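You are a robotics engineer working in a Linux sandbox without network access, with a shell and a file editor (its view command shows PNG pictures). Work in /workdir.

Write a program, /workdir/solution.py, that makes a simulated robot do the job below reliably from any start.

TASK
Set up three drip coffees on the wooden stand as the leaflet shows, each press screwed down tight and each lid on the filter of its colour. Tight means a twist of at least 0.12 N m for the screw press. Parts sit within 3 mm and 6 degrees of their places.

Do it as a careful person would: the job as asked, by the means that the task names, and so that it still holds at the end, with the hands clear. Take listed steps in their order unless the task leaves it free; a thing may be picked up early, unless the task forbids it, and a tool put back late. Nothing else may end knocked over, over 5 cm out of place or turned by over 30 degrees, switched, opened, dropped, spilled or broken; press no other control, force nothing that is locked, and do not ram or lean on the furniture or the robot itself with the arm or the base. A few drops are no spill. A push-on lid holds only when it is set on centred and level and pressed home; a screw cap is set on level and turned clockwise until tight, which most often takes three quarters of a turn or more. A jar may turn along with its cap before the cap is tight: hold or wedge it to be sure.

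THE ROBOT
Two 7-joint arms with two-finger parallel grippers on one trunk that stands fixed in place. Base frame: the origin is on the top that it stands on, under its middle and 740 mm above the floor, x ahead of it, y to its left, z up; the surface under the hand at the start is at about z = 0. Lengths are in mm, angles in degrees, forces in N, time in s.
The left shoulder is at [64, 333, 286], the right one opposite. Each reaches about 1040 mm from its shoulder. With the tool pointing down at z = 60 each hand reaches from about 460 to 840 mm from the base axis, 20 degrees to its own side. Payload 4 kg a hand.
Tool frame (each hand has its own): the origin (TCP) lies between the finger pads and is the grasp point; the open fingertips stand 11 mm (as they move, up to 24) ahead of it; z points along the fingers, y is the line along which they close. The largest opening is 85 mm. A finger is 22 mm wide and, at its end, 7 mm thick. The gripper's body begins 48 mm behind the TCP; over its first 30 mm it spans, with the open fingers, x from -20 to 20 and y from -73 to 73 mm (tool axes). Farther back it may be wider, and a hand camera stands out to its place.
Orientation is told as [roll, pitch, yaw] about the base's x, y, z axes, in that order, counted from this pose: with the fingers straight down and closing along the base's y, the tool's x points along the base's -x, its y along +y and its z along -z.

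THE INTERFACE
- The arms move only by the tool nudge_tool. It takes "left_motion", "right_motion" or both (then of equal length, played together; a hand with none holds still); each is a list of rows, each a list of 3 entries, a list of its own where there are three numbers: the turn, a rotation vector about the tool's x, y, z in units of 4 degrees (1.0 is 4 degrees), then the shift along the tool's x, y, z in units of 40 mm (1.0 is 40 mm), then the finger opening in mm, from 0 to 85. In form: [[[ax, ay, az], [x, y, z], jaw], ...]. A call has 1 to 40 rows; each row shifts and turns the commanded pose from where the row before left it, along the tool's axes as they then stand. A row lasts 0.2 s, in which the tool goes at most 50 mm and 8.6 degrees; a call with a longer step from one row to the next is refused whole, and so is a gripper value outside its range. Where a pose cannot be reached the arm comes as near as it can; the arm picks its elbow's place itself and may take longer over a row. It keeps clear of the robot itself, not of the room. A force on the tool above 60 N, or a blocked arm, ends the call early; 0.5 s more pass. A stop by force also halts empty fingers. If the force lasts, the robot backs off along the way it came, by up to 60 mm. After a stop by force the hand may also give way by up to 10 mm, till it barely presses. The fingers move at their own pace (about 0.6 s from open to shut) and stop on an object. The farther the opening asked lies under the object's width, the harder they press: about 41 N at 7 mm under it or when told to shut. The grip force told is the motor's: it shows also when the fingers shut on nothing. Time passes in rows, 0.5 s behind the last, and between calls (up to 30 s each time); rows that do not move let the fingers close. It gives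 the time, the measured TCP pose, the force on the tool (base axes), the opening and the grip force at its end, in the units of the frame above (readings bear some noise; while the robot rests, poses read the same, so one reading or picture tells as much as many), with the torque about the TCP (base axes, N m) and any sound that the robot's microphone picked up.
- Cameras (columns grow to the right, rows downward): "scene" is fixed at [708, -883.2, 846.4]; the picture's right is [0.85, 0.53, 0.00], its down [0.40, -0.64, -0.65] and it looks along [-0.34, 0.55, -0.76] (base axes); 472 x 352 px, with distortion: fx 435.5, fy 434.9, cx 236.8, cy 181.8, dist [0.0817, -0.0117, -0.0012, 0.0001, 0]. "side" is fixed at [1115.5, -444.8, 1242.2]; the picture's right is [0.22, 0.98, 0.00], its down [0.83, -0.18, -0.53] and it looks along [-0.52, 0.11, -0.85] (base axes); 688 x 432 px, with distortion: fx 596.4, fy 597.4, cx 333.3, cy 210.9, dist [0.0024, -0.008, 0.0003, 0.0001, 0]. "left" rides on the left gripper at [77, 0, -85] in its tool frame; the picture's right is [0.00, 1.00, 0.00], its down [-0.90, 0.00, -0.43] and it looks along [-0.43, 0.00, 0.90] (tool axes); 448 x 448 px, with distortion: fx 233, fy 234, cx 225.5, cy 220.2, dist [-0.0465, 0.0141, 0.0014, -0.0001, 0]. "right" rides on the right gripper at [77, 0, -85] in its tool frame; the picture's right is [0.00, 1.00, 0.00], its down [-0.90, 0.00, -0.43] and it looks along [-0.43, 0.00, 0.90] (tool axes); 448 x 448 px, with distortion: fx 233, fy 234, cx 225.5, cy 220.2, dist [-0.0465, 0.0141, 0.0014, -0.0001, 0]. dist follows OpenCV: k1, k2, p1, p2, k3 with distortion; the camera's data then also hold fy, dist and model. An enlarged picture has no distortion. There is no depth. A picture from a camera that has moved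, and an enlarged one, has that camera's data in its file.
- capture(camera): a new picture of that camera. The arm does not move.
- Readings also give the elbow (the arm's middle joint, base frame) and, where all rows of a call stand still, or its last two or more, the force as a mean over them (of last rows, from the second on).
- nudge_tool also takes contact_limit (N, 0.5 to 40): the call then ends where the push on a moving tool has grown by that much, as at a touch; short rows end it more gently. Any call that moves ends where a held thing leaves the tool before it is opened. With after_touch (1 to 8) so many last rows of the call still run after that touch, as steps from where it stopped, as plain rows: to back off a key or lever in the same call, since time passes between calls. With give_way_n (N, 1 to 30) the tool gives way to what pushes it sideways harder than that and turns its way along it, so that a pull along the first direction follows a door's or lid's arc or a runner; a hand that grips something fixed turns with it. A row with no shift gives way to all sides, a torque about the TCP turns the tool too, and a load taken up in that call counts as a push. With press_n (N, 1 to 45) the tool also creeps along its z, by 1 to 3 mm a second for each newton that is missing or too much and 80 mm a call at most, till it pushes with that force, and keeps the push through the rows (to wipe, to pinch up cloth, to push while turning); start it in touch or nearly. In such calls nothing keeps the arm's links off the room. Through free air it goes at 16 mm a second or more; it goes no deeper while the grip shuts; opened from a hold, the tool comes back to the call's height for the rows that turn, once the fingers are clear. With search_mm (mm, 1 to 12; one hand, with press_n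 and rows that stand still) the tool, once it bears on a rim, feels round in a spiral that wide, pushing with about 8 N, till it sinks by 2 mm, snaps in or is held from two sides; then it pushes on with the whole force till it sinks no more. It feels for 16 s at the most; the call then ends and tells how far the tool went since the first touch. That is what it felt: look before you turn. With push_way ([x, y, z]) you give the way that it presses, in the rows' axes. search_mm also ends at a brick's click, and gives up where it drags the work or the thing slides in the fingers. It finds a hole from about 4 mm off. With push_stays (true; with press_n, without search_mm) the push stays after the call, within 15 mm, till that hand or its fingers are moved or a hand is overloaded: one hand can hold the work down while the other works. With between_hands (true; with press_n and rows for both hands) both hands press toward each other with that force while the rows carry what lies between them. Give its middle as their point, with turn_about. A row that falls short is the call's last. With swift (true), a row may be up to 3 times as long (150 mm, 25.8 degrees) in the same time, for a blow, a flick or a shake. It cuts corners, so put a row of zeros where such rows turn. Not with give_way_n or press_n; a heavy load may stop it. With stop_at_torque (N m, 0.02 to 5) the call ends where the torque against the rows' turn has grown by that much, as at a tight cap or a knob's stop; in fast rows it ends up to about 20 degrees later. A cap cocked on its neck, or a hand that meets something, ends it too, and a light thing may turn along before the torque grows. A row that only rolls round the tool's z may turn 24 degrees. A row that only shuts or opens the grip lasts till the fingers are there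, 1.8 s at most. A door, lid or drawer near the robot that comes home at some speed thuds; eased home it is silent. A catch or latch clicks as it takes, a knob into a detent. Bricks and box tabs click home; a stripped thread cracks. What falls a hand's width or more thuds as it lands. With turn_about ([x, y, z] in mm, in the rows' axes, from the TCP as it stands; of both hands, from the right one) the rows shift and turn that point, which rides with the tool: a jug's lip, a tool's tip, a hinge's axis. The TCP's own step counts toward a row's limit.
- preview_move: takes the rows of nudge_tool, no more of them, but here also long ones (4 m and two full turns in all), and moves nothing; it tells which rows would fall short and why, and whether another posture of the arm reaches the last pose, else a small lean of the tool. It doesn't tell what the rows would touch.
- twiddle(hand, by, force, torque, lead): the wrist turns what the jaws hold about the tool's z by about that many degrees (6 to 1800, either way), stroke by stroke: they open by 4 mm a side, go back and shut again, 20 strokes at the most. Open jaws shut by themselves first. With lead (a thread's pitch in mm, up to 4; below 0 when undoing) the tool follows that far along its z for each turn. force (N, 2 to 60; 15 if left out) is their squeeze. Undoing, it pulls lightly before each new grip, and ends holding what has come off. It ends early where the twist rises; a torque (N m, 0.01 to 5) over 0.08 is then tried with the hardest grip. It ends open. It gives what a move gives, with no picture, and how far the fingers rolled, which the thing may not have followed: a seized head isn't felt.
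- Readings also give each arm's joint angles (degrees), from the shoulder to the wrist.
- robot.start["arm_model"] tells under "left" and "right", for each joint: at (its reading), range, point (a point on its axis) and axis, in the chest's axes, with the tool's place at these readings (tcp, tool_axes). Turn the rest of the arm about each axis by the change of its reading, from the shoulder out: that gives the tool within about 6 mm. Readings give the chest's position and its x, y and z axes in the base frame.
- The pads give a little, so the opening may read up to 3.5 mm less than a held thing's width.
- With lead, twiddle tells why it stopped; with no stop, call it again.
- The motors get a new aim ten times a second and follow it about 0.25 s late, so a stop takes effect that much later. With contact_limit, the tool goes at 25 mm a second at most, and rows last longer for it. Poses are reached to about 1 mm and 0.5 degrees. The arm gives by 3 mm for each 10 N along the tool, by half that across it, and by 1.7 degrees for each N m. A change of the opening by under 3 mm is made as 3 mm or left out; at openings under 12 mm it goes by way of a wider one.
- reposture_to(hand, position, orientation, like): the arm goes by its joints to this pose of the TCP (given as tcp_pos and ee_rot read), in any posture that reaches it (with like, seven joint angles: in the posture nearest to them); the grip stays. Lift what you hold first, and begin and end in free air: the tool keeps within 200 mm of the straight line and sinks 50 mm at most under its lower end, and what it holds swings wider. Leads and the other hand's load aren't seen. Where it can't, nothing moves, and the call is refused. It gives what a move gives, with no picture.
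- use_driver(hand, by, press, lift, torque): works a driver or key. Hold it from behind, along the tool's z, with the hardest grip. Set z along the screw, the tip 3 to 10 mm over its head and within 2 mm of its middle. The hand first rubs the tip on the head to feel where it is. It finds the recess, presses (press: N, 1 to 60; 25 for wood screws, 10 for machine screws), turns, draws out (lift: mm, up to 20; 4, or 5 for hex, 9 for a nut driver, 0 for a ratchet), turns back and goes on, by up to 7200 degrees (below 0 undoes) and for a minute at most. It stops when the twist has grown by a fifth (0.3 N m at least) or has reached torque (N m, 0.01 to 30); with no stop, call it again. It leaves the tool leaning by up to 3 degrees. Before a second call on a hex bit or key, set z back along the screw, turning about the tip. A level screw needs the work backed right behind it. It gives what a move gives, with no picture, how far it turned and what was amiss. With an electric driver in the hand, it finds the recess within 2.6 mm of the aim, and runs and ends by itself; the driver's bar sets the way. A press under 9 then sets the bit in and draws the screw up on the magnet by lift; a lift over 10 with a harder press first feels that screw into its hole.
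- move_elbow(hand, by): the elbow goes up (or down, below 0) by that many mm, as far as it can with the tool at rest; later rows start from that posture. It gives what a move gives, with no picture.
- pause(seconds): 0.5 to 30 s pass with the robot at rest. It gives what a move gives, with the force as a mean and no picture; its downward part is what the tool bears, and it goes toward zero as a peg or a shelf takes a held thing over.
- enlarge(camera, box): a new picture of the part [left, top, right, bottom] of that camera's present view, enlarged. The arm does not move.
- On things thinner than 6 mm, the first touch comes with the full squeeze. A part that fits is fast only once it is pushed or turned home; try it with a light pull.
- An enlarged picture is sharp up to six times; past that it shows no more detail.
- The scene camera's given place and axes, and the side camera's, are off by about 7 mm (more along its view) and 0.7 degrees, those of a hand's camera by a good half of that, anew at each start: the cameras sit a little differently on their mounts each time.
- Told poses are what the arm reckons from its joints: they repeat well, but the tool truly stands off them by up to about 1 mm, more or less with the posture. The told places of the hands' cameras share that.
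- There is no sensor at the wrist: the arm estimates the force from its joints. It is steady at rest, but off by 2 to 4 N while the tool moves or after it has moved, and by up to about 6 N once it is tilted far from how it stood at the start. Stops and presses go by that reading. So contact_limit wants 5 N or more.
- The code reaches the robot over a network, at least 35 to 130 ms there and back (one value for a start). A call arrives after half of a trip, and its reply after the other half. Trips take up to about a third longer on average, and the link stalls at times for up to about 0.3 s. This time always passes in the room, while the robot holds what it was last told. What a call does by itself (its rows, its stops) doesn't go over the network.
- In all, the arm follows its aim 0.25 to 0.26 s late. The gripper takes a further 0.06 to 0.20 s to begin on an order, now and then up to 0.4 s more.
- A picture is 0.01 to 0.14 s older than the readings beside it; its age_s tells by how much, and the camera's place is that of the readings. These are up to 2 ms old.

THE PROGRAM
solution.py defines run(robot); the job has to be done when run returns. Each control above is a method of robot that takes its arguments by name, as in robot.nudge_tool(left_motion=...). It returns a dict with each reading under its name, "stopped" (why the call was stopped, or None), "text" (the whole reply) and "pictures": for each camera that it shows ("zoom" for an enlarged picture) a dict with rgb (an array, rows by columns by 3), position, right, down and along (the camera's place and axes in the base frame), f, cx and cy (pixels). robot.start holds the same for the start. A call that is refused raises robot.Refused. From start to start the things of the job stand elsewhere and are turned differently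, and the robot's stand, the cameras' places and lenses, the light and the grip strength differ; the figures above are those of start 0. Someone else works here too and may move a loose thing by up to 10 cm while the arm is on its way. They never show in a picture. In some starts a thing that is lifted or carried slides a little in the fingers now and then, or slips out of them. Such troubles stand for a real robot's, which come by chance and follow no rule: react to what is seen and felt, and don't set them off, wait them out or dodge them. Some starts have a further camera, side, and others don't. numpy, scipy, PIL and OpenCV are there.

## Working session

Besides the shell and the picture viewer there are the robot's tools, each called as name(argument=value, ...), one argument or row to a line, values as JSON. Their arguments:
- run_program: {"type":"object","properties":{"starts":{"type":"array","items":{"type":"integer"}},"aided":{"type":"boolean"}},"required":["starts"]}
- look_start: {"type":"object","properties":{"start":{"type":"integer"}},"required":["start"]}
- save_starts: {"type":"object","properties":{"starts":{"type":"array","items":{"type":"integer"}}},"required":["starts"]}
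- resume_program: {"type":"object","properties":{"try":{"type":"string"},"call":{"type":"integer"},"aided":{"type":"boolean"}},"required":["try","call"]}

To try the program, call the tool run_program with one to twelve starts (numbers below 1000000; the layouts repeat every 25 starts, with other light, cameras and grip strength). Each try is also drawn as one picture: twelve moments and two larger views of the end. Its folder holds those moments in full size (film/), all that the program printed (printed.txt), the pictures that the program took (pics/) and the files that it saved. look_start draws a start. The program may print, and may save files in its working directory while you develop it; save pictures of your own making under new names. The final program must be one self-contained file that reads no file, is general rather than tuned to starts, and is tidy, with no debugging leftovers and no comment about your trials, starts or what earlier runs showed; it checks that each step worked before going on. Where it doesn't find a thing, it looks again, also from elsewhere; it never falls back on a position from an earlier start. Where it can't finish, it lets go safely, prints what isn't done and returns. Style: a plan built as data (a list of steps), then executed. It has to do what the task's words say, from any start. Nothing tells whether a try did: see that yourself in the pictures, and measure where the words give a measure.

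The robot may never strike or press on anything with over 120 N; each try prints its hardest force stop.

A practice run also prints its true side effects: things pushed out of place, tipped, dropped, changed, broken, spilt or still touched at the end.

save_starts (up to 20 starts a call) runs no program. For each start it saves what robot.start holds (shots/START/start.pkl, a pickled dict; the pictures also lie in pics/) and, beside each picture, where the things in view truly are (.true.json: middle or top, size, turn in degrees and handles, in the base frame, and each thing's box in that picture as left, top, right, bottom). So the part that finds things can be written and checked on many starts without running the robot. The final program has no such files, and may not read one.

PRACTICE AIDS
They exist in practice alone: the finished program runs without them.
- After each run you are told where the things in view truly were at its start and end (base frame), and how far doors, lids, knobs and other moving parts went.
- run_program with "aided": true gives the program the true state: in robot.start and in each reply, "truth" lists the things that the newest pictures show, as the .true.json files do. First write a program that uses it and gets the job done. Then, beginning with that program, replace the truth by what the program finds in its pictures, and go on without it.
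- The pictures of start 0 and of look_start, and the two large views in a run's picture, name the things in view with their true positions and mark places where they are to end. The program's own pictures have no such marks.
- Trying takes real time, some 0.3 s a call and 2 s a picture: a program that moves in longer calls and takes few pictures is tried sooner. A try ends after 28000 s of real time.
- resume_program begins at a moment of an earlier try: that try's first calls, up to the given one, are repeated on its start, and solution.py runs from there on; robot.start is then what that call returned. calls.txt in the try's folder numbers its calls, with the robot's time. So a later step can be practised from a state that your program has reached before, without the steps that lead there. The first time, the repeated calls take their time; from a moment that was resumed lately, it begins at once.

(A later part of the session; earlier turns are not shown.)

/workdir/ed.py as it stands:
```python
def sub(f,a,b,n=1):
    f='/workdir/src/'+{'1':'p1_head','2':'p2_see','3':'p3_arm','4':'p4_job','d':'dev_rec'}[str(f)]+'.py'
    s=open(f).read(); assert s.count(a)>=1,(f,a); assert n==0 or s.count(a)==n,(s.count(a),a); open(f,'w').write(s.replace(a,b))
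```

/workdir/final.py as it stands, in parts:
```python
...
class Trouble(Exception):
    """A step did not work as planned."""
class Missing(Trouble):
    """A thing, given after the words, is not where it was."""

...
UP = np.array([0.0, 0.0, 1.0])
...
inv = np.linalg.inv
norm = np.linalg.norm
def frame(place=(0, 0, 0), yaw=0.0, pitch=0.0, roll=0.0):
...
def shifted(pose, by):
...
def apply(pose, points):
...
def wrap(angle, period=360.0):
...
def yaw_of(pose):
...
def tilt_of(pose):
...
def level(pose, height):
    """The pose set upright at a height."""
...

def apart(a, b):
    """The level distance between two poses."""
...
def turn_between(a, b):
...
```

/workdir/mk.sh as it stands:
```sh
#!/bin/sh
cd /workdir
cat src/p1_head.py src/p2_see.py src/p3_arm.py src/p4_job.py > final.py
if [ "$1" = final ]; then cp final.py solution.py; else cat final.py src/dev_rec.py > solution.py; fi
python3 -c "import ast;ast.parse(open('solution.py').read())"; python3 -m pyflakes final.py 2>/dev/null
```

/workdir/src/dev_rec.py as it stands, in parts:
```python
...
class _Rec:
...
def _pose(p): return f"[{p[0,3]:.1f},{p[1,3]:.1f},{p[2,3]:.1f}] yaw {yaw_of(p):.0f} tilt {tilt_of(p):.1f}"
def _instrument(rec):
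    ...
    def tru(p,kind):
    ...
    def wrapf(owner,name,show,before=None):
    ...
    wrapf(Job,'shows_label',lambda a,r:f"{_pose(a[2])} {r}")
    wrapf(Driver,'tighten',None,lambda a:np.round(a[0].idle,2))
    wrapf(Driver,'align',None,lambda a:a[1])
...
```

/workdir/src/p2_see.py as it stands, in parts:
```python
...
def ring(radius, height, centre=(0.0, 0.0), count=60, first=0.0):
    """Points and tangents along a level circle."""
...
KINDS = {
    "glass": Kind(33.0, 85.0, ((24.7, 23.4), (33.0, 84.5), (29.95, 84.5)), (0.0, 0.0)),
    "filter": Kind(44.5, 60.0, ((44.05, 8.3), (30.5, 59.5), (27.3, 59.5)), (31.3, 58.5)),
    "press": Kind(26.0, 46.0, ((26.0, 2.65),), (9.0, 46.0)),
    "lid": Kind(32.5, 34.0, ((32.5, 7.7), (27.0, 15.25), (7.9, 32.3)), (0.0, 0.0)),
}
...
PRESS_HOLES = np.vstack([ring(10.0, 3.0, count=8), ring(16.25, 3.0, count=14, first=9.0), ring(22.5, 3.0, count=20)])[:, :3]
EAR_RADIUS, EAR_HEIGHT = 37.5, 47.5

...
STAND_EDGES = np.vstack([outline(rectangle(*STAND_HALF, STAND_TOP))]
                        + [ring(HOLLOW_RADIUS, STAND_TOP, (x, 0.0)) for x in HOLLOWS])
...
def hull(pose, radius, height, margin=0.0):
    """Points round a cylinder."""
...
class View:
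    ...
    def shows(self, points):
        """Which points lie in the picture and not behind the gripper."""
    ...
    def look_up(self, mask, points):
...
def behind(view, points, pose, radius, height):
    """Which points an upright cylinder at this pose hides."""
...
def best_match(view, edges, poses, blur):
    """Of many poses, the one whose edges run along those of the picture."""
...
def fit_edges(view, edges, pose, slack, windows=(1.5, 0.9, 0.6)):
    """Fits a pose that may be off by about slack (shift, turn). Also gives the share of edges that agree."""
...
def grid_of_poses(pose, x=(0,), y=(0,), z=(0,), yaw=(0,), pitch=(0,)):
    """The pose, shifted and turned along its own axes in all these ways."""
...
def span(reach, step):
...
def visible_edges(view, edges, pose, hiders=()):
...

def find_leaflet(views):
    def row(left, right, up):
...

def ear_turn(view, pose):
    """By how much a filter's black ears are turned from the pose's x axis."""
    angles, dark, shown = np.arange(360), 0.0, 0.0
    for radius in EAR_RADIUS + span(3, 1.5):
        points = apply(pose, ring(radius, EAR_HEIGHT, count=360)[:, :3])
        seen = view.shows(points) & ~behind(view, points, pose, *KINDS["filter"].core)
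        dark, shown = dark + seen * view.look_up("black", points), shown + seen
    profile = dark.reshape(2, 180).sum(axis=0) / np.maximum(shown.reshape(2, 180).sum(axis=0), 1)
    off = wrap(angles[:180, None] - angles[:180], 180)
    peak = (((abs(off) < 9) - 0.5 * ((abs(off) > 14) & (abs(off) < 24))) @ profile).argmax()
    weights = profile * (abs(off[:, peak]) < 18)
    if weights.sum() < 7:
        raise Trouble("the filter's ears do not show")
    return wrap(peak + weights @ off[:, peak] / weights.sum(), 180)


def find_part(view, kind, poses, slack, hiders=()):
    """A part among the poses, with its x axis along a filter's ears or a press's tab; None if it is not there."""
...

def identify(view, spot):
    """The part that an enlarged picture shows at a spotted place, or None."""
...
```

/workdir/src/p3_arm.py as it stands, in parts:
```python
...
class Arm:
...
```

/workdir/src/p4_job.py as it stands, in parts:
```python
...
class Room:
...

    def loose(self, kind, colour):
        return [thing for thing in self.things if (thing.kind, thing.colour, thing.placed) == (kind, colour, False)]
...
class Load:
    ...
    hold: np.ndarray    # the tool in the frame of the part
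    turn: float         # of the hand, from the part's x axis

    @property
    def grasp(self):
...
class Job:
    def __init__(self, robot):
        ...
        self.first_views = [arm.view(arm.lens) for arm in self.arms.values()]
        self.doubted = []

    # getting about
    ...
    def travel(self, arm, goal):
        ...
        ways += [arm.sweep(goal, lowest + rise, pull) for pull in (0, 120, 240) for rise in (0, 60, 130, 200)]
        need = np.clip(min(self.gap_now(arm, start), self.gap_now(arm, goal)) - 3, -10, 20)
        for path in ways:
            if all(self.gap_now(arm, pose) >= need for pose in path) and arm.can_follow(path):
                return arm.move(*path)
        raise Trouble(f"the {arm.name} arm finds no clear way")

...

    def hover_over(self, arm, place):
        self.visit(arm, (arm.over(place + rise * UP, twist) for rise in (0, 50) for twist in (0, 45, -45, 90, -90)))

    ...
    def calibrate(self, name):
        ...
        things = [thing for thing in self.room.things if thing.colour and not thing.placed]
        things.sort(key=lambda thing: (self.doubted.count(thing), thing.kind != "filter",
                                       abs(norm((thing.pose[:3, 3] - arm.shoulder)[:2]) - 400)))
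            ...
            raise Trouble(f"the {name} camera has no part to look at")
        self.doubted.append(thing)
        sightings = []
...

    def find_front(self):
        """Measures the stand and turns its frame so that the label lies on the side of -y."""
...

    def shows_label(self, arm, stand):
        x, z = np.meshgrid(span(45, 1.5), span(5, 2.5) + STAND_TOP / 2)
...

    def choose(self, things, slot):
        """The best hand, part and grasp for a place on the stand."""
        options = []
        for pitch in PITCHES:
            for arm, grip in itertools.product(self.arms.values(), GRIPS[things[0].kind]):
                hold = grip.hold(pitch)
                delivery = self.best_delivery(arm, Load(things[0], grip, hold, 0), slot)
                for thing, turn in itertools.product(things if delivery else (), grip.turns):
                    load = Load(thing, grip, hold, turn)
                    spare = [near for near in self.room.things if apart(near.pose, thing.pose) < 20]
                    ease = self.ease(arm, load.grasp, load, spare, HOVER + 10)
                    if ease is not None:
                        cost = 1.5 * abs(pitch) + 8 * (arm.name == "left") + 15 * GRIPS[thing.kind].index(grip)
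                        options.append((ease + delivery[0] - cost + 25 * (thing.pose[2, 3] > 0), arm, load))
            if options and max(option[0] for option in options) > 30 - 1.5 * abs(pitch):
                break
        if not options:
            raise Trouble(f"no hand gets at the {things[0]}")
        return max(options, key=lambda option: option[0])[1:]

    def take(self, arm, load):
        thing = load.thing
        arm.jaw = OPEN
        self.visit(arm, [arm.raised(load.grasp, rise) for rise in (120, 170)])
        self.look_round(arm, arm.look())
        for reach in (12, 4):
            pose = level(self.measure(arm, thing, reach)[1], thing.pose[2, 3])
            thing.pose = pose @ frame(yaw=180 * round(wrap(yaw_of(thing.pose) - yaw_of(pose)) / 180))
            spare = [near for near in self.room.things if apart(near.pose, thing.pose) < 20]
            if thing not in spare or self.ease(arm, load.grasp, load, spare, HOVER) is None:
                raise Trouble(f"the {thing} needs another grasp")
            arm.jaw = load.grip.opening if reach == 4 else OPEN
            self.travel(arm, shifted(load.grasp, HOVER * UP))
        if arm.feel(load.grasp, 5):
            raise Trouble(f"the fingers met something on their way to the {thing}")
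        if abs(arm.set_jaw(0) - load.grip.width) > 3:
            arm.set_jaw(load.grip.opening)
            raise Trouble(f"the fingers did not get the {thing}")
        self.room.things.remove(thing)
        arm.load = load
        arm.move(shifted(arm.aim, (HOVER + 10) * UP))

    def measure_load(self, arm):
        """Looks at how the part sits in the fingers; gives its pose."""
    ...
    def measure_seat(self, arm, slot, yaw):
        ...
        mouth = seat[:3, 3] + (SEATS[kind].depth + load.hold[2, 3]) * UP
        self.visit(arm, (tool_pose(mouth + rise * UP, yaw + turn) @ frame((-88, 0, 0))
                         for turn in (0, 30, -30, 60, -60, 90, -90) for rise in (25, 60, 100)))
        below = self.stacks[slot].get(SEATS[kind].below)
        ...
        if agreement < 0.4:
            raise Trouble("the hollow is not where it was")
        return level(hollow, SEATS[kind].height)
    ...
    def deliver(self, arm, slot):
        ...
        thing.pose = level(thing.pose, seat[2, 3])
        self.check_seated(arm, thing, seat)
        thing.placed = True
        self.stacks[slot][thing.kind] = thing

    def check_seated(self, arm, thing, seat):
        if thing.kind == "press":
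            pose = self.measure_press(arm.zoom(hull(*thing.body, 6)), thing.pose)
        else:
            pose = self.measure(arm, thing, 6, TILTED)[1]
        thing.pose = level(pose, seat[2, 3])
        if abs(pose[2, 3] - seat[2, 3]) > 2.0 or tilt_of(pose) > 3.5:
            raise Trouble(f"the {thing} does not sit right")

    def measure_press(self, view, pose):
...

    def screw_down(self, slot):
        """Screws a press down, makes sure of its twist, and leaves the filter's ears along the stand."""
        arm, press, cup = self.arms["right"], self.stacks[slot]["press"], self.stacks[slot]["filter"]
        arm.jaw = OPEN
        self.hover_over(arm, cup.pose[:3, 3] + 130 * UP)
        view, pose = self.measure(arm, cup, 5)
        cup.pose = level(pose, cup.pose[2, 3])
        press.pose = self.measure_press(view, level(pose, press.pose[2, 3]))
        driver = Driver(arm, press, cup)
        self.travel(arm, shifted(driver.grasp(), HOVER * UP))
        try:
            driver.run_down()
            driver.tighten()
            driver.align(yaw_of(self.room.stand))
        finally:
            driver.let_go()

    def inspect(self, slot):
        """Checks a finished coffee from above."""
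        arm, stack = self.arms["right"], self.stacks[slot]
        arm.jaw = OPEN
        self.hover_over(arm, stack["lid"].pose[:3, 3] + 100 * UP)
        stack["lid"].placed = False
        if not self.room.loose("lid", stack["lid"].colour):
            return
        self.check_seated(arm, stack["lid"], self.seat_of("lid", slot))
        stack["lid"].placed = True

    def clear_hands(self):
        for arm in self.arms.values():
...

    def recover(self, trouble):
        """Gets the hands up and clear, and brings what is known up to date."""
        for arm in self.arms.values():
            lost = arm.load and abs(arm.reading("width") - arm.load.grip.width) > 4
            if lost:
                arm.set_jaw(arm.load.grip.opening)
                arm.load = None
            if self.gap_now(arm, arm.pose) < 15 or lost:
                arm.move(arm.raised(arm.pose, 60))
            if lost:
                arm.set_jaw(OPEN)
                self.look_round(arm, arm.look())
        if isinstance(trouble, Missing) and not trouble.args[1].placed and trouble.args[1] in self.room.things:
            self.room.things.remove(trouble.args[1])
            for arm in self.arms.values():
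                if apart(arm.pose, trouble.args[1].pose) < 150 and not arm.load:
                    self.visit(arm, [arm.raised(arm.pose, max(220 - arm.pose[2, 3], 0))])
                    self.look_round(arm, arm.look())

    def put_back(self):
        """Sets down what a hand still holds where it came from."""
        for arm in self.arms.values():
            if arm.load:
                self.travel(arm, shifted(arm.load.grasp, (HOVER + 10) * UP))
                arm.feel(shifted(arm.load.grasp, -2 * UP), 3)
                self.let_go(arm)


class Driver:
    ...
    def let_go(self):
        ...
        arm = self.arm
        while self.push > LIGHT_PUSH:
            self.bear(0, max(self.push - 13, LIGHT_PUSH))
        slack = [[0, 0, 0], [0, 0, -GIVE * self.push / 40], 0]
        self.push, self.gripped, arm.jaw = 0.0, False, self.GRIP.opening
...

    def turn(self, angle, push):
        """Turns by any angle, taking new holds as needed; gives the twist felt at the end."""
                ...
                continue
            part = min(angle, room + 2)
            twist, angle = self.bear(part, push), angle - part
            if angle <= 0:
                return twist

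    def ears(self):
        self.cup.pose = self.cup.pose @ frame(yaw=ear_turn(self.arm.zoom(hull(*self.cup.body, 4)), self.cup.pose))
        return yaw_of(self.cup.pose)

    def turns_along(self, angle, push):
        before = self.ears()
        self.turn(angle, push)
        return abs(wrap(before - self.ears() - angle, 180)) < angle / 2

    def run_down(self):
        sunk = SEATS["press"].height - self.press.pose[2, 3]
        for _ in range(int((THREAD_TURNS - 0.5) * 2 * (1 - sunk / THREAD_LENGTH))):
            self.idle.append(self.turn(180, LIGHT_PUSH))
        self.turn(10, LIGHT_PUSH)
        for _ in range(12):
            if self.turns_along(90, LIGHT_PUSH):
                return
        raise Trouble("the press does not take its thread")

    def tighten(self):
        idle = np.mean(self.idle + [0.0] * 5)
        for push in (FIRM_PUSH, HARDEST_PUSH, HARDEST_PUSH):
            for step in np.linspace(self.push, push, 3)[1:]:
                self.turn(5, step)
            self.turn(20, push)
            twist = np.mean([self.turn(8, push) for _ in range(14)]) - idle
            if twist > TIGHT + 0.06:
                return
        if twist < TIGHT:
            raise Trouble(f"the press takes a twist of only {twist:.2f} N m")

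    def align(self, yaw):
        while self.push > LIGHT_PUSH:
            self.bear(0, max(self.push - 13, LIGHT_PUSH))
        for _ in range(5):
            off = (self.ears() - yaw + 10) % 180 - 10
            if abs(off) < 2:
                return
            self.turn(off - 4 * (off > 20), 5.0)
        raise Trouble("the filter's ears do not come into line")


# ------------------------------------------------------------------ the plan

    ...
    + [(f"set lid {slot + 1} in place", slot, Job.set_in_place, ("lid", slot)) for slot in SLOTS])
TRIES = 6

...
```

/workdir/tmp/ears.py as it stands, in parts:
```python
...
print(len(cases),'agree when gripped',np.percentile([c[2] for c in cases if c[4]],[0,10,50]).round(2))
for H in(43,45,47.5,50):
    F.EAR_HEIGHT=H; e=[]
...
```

View /workdir/tmp/o.png

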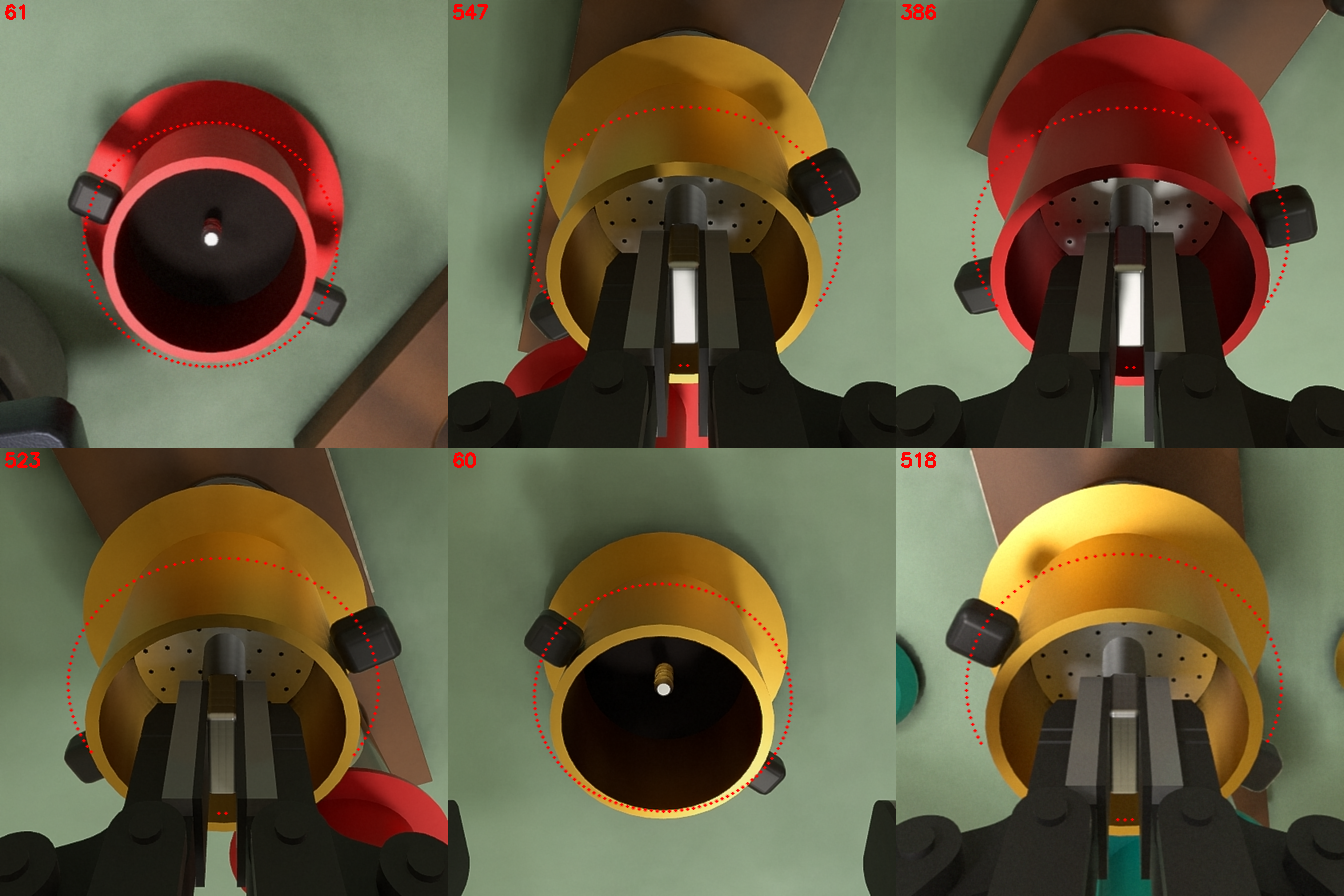

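```bash
cd /workdir && python3 - <<'E'
from ed import sub
s=open('src/p2_see.py').read()
a=s.index('def ear_turn('); b=s.index('def find_part(')
s=s[:a]+'''def ear_turn(view, pose):
    """By how much a filter's black ears are turned from the pose's x axis; a half hidden one is left out."""
    points = apply(pose, np.vstack([ring(radius, EAR_HEIGHT, count=360)[:, :3] for radius in EAR_RADIUS + span(3, 1.5)]))
    shown = (view.shows(points) & ~behind(view, points, pose, *KINDS["filter"].core)).reshape(-1, 360)
    dark, shown = (shown * view.look_up("black", points).reshape(-1, 360)).mean(axis=0), shown.mean(axis=0)
    off = abs(wrap(np.arange(360) - np.arange(360)[:, None]))
    peak = (((off < 9) - 0.5 * ((off > 14) & (off < 24))) @ dark).reshape(2, 180).sum(axis=0).argmax()
    ears = off[[peak, peak + 180]] < 18
    weights = dark * ears[ears @ shown > (ears @ shown).max() - 1].sum(axis=0)
    if weights.sum() < 7:
        raise Trouble("the filter's ears do not show")
    return wrap(peak + weights @ wrap(np.arange(360) - peak, 180) / weights.sum(), 180)


'''+s[b:]
open('src/p2_see.py','w').write(s)
E
./mk.sh; sed -i 's/for H in(43,45,47.5,50)/for H in(47,47.5,48,48.5)/' tmp/ears.py; python3 tmp/ears.py 023_start3 023_start6 023_start1
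python3 - <<'E'
import re,glob,numpy as np
for f in sorted(glob.glob('/workdir/runs/023_*/lines.txt')):
    cur=None;out=[]
    for l in open(f):
        if l.startswith('### screw'): cur={}; out.append(cur)
        m=re.search(r"nudge . (\d+) \{'press_n': (?:np.float64\()?([\d.]+).*Tz (\S+)",l)
        if m and cur is not None: cur.setdefault((float(m[2]),int(m[1])>7),[]).append(float(m[3]))
    for c in out: print(f[-16:-10],{k:(len(v),round(float(np.mean(v)),3)) for k,v in c.items() if len(v)>7})
E
```

```text
198 agree when gripped [0.9  0.92 0.96]
47 grip [0.4 1.2 4. ] free [0.4 1.  4.5]
47.5 grip [0.5 1.2 3.4] free [0.3 0.9 3.3]
[-3.4  3.3 -2.6 -2.6 -2.5 -1.8]
48 grip [0.5 1.5 2.9] free [0.3 1.  2.7]
48.5 grip [0.8 1.7 2.4] free [0.3 1.1 2.7]
start1 {(10.0, True): (25, 0.012), (35.0, False): (16, 0.217)}
start1 {(10.0, True): (25, 0.007), (35.0, False): (16, 0.213)}
start3 {(10.0, True): (25, 0.005), (35.0, False): (16, 0.19), (44.0, False): (17, 0.267)}
start3 {(10.0, True): (25, 0.04), (35.0, False): (16, 0.241)}
start3 {(10.0, True): (25, 0.036), (35.0, False): (16, 0.311)}
start6 {(10.0, True): (25, 0.039), (35.0, False): (16, 0.256)}
start6 {(10.0, True): (25, 0.045), (35.0, False): (16, 0.269)}
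start6 {(10.0, True): (25, 0.036), (35.0, False): (16, 0.209)}
```

```bash
cd /workdir && python3 - <<'E'
from ed import sub
sub(2,'EAR_RADIUS, EAR_HEIGHT = 37.5, 47.5','EAR_RADIUS, EAR_HEIGHT = 37.5, 48.0')
sub(1,'''    """A thing, given after the words, is not where it was."""''','''    """A thing, given after the words, is not where it was; None stands for the stand."""''')
sub(4,'''        need = np.clip(min(self.gap_now(arm, start), self.gap_now(arm, goal)) - 3, -10, 20)
        for path in ways:
            if all(self.gap_now(arm, pose) >= need for pose in path) and arm.can_follow(path):
                return arm.move(*path)
''','''        at_ends = max(min(self.gap_now(arm, start), self.gap_now(arm, goal)) - 3, -10)
        for need, path in itertools.product(sorted({min(at_ends, gap) for gap in (20, 12, 4)}, reverse=True), ways):
            if all(self.gap_now(arm, pose) >= need for pose in path) and arm.can_follow(path):
                return arm.move(*path)
''')
sub(4,'''    turn: float         # of the hand, from the part's x axis
''','''    turn: float         # of the hand, from the part's x axis
    troubles: int = 0
''')
sub(4,'''        self.doubted = []
''','''        self.looked_at, self.grasps = [], []    # what was tried before, so that the next try differs
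''')
sub(4,'self.doubted.count(thing)','self.looked_at.count(thing)')
sub(4,'self.doubted.append(thing)','self.looked_at.append(thing)')
s=open('src/p4_job.py').read()
a=s.index('    def find_front('); b=s.index('    def shows_label(')
s=s[:a]+'''    def measure_stand(self):
        """Measures the stand from above; what stands on it has moved with it."""
        room, views = self.room, []
        arm = self.arms["left" if self.arms["right"].load else "right"]
        for height in (240, 320, 380):
            self.hover_over(arm, room.stand[:3, 3] + height * UP)
            views.append(arm.look())
            for guess in (room.stand, find_stand(views)):
                pose = None if guess is None else fit_stand(views[-1], guess, room.bodies())
                if pose is not None:
                    pose = same_way(pose, room.stand)
                    for thing in (thing for thing in room.things if thing.placed):
                        thing.pose = pose @ inv(room.stand) @ thing.pose
                    room.stand = pose
                    return
        raise Trouble("the stand is not where it was")

    def find_front(self):
        """Turns the stand's frame so that the label lies on the side of -y."""
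        self.measure_stand()
        for turn in (0, 180):
            stand = same_way(self.room.stand, self.room.leaflet) @ frame(yaw=turn)
            if self.shows_label(self.arms["right"], stand):
                self.room.stand = stand
                return
        raise Trouble("the stand's label is not to be seen")

'''+s[b:]
a=s.index('    def choose('); b=s.index('    def measure_load(')
s=s[:a]+'''    def choose(self, things, slot):
        """The best hand, part and grasp for a place on the stand."""
        options = []
        for pitch in PITCHES:
            for arm, grip in itertools.product(self.arms.values(), GRIPS[things[0].kind]):
                hold = grip.hold(pitch)
                delivery = self.best_delivery(arm, Load(things[0], grip, hold, 0), slot)
                for thing, turn in itertools.product(things if delivery else (), grip.turns):
                    load = Load(thing, grip, hold, turn)
                    ease = self.ease(arm, load.grasp, load, self.room.around(thing), HOVER + 10)
                    if ease is not None:
                        cost = 1.5 * abs(pitch) + 8 * (arm.name == "left") + 15 * GRIPS[thing.kind].index(grip)
                        cost += sum(8 + 20 * (norm(turn_between(grasp, load.grasp)) < 40) for tried, grasp in self.grasps
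                                    if tried is arm and apart(grasp, load.grasp) < 20)
                        options.append((ease + delivery[0] - cost + 99 * (thing.pose[2, 3] > 5), arm, load))
            if options and max(option[0] for option in options) > 30 - 1.5 * abs(pitch):
                break
        if not options:
            raise Trouble(f"no hand gets at the {things[0]}")
        _, arm, load = max(options, key=lambda option: option[0])
        self.grasps.append((arm, load.grasp))
        return arm, load

    def take(self, arm, load):
        """Looks at a part from ever closer, grips it and lifts it."""
        thing = load.thing
        arm.jaw = OPEN
        self.visit(arm, [arm.raised(load.grasp, rise) for rise in (120, 170)])
        self.look_round(arm, arm.look())
        for reach, opening in ((12, OPEN), (4, load.grip.opening)):
            pose = same_way(self.measure(arm, thing, reach)[1], thing.pose)
            thing.pose = level(pose, thing.pose[2, 3]) if tilt_of(pose) < 3 else pose
            if thing not in self.room.things or self.ease(arm, load.grasp, load, self.room.around(thing), HOVER) is None:
                raise Trouble(f"the {thing} needs another grasp")
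            arm.jaw = opening
            self.travel(arm, shifted(load.grasp, HOVER * UP))
        if arm.feel(load.grasp, 5):
            raise Trouble(f"the fingers met something on their way to the {thing}")
        if abs(arm.set_jaw(0) - load.grip.width) > 3:
            arm.set_jaw(load.grip.opening)
            raise Trouble(f"the fingers did not get the {thing}")
        self.room.things.remove(thing)
        arm.load = load
        arm.move(shifted(arm.aim, (HOVER + 10) * UP))

'''+s[b:]
a=s.index('    def inspect('); b=s.index('    def clear_hands(')
s=s[:a]+s[b:]
a=s.index('    def screw_down('); b=s.index('    def clear_hands(')
s=s[:a]+'''    def screw_down(self, slot):
        """Screws a press down, makes sure of its twist, and leaves the filter's ears along the stand."""
        press, cup = self.stacks[slot]["press"], self.stacks[slot]["filter"]
        top = cup.pose[:3, 3] + 80 * UP
        arm = max(self.arms.values(), key=lambda arm: 10 * (arm.name == "right") + min(
            25, *(self.gap(arm, arm.over(top, twist), self.room.around(cup), 20) for twist in range(-90, 91, 30))))
        self.look_into(arm, cup, press)
        driver = Driver(arm, press, cup)
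        self.travel(arm, shifted(driver.grasp(), HOVER * UP))
        try:
            driver.run_down()
            driver.tighten()
            driver.align(yaw_of(self.room.stand))
        finally:
            driver.let_go()
        self.look_into(arm, cup, press)
        if press.pose[2, 3] > SEATS["press"].height - THREAD_LENGTH + 2:
            raise Trouble("the press is not down")
        if abs(wrap(yaw_of(cup.pose) - yaw_of(self.room.stand), 180)) > 4:
            raise Trouble("the filter's ears are not in line")

    def look_into(self, arm, cup, press):
        arm.jaw = OPEN if arm.pose[2, 3] > cup.pose[2, 3] + 120 else arm.jaw
        self.hover_over(arm, cup.pose[:3, 3] + 140 * UP)
        view, pose = self.measure(arm, cup, 5)
        cup.pose = level(pose, cup.pose[2, 3])
        press.pose = self.measure_press(view, level(pose, press.pose[2, 3]))

'''+s[b:]
a=s.index('    def recover('); b=s.index('    def put_back(')
s=s[:a]+'''    def recover(self, trouble):
        """Gets the hands up and clear, and brings what is known up to date."""
        for arm in self.arms.values():
            lost = arm.load and abs(arm.reading("width") - arm.load.grip.width) > 4
            if lost:
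                arm.set_jaw(arm.load.grip.opening)
                arm.load = None
            if self.gap_now(arm, arm.pose) < 15 or lost:
                arm.move(arm.raised(arm.pose, 60))
            if lost:
                arm.set_jaw(OPEN)
                self.look_round(arm, arm.look())
            elif arm.load:
                arm.load.troubles += 1
                if arm.load.troubles > 2:
                    self.put_back()
        if not isinstance(trouble, Missing):
            return
        thing = trouble.args[1]
        if thing is None or thing.placed:
            return self.measure_stand()
        self.room.things = [known for known in self.room.things if known is not thing]
        for arm in self.arms.values():
            if apart(arm.pose, thing.pose) < 150 and not arm.load:
                self.visit(arm, [arm.raised(arm.pose, max(220 - arm.pose[2, 3], 0))])
                self.look_round(arm, arm.look())

'''+s[b:]
open('src/p4_job.py','w').write(s)
sub(4,'''    def loose(self''','''    def around(self, thing):
        """A thing with all that is under, in and on it."""
        return [near for near in self.things if apart(near.pose, thing.pose) < 20]

    def loose(self''')
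sub(4,'raise Trouble("the hollow is not where it was")','raise Missing("the hollow is not where it was", None)')
sub(4,'''        self.visit(arm, (tool_pose(mouth + rise * UP, yaw + turn) @ frame((-88, 0, 0))
                         for turn in (0, 30, -30, 60, -60, 90, -90) for rise in (25, 60, 100)))''','''        self.visit(arm, (tool_pose(mouth + rise * UP, yaw + turn) @ frame((-88, 0, 0))
                         for turn in (0, 30, -30, 60, -60, 90, -90)[load.troubles:] for rise in (25, 60, 100)))''')
sub(4,'''        self.check_seated(arm, thing, seat)
        thing.placed = True
        self.stacks[slot][thing.kind] = thing
''','''        self.check_seated(arm, thing, seat)
        thing.placed = True
        self.stacks[slot][thing.kind] = thing
        self.grasps.clear()
''')
sub(4,'''        if thing.kind == "press":
            pose = self.measure_press(arm.zoom(hull(*thing.body, 6)), thing.pose)
        else:
            pose = self.measure(arm, thing, 6, TILTED)[1]
        thing.pose = level(pose, seat[2, 3])
        if abs(pose[2, 3] - seat[2, 3]) > 2.0 or tilt_of(pose) > 3.5:
            raise Trouble(f"the {thing} does not sit right")
''','''        """Looks at a part that has been set down, from up to three sides."""
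        for twist in (70, -70, None):
            pose = find_seated(arm.zoom(hull(*thing.body, 10)), thing.kind, thing.pose)
            if pose is not None and abs(pose[2, 3] - seat[2, 3]) < 2.0 and tilt_of(pose) < 3.5:
                thing.pose = level(pose, seat[2, 3])
                return
            if twist:
                self.hover_over(arm, seat[:3, 3] + (KINDS[thing.kind].height + 80) * UP, twist)
        if pose is None:
            raise Missing(f"the {thing} is not where it was set down", thing)
        thing.pose = pose
        raise Trouble(f"the {thing} does not sit right")
''')
sub(4,'''    def hover_over(self, arm, place):
        self.visit(arm, (arm.over(place + rise * UP, twist) for rise in (0, 50) for twist in (0, 45, -45, 90, -90)))''','''    def hover_over(self, arm, place, twist=0):
        self.visit(arm, (arm.over(place + rise * UP, twist + turn) for rise in (0, 50) for turn in (0, 45, -45, 90, -90)))''')
sub(4,'''            pose = same_way(self.measure(arm, thing, reach)[1], thing.pose)''','''            pose = same_way(self.measure(arm, thing, reach, TILTED if thing.pose[2, 3] > 5 else STANDING)[1], thing.pose)''')
sub(1,'''def apart(a, b):''','''def same_way(pose, like):
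    """The pose, or the same turned half round, whichever points more like the other."""
    return pose @ frame(yaw=180 * (pose[:3, 0] @ like[:3, 0] < 0))


def apart(a, b):''')
sub(2,'''def find_leaflet(''','''def fit_stand(view, guess, hiders):
    """The stand's exact pose near a guess; None if it is not there."""
    edges = visible_edges(view, STAND_EDGES, guess, hiders)
    if len(edges) < 60:
        return None
    rough = best_match(view, edges[::2], grid_of_poses(guess, span(20, 2), span(20, 2), yaw=span(6, 1)), 1.2)
    pose, agreement = fit_edges(view, edges, rough, np.array([20, 20, 0.5, 0.1, 0.1, 5]), (4, 2.5, 2.5))
    return level(pose, 0) if agreement > 0.45 else None


def find_leaflet(''')
sub(2,'''def identify(''','''def find_seated(view, kind, pose):
    """A part that has been set down about here, even if it lies cocked; None if it is not there."""
    if kind == "press":
        return find_press(view, pose, 8)
    upright = grid_of_poses(pose, span(6, 1), span(6, 1), span(4, 2))
    cocked = grid_of_poses(shifted(pose, 4 * UP), span(6, 1.5), span(6, 1.5), span(4, 2), span(90, 30), span(12, 4))
    found = find_part(view, kind, upright, TILTED)
    return find_part(view, kind, cocked, TILTED) if found is None else found


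def identify(''')
# Driver
sub(4,'''        while self.push > LIGHT_PUSH:
            self.bear(0, max(self.push - 13, LIGHT_PUSH))
        slack''','''        self.ramp(min(self.push, LIGHT_PUSH))
        slack''')
sub(4,'''    def turn(self, angle, push):''','''    def ramp(self, push):
        """Changes the push bit by bit, since the arm sways with it."""
        for step in np.linspace(self.push, push, int(np.ceil(abs(push - self.push) / 9)) + 1)[1:]:
            self.bear(0, float(step))

    def turn(self, angle, push):''')
sub(4,'''            part = min(angle, room + 2)
            twist, angle = self.bear(part, push), angle - part
''','''            if abs(push - self.push) > LIGHT_PUSH:
                self.ramp(push)
            part = min(angle, room + 2)
            twist, angle = self.bear(part, push), angle - part
''')
s=open('src/p4_job.py').read()
a=s.index('    def ears(self):'); b=s.index('# ------------------------------------------------------------------ the plan')
s=s[:a]+'''    def ears(self):
        """The direction of the filter's ears."""
        poses = grid_of_poses(self.cup.pose, span(5, 1), span(5, 1))
        pose = find_part(self.arm.zoom(hull(*self.cup.body, 6)), "filter", poses, STANDING)
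        if pose is None:
            raise Trouble("the filter does not show round the fingers")
        return yaw_of(pose)

    def run_down(self):
        """Turns under a light push till the filter turns along."""
        left = self.press.pose[2, 3] - SEATS["press"].height + THREAD_LENGTH
        self.turn(10, LIGHT_PUSH)
        self.idle += [self.turn(90, LIGHT_PUSH) for _ in range(int(4 * THREAD_TURNS * left / THREAD_LENGTH))]
        after = self.ears()
        for _ in range(16):
            self.turn(90, LIGHT_PUSH)
            before, after = after, self.ears()
            if abs(wrap(before - after, 180)) > 45:
                return
        raise Trouble("the press does not take its thread")

    def tighten(self):
        """Turns on under a firm push; one reading of the twist is too rough, so many are averaged."""
        idle = np.mean(self.idle + [0.0] * 5)
        for push in (FIRM_PUSH, HARDEST_PUSH, HARDEST_PUSH):
            self.turn(30, push)
            twist = np.mean([self.turn(7, push) for _ in range(16)]) - idle
            if twist > TIGHT + 0.04:
                return
        if twist < TIGHT:
            raise Trouble(f"the press takes a twist of only {twist:.2f} N m")

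    def align(self, yaw):
        """Turns press and filter on together till the ears point this way."""
        self.ramp(5.0)
        self.bear(0, 5.0)
        for _ in range(5):
            off = (self.ears() - yaw + 2) % 180 - 2
            if off < 2:
                return
            self.turn(off - 6 * (off > 20), 5.0)
        raise Trouble("the filter's ears do not come into line")


'''+s[b:]
open('src/p4_job.py','w').write(s)
sub(4,'TRIES = 6','TRIES = 8')
sub('d','''    wrapf(Driver,'tighten',None,lambda a:np.round(a[0].idle,2))''','''    wrapf(Driver,'tighten',None,lambda a:np.mean(a[0].idle+[0]).round(3))
    wrapf(G,'fit_stand',lambda a,r:None if r is None else _pose(r)+tru(r,'stand'))''')
E
./mk.sh; grep -n "look_into" -A3 src/p4_job.py | head -5
```

```text
482:        self.look_into(arm, cup, press)
483-        driver = Driver(arm, press, cup)
484-        self.travel(arm, shifted(driver.grasp(), HOVER * UP))
485-        try:
--
```

```bash
cd /workdir && python3 - <<'E'
from ed import sub
sub(4,'''        arm.jaw = OPEN if arm.pose[2, 3] > cup.pose[2, 3] + 120 else arm.jaw
''','''        """Measures a filter and the press in it from above."""
        arm.jaw = OPEN
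''')
E
./mk.sh
```

```text
(no output)
```

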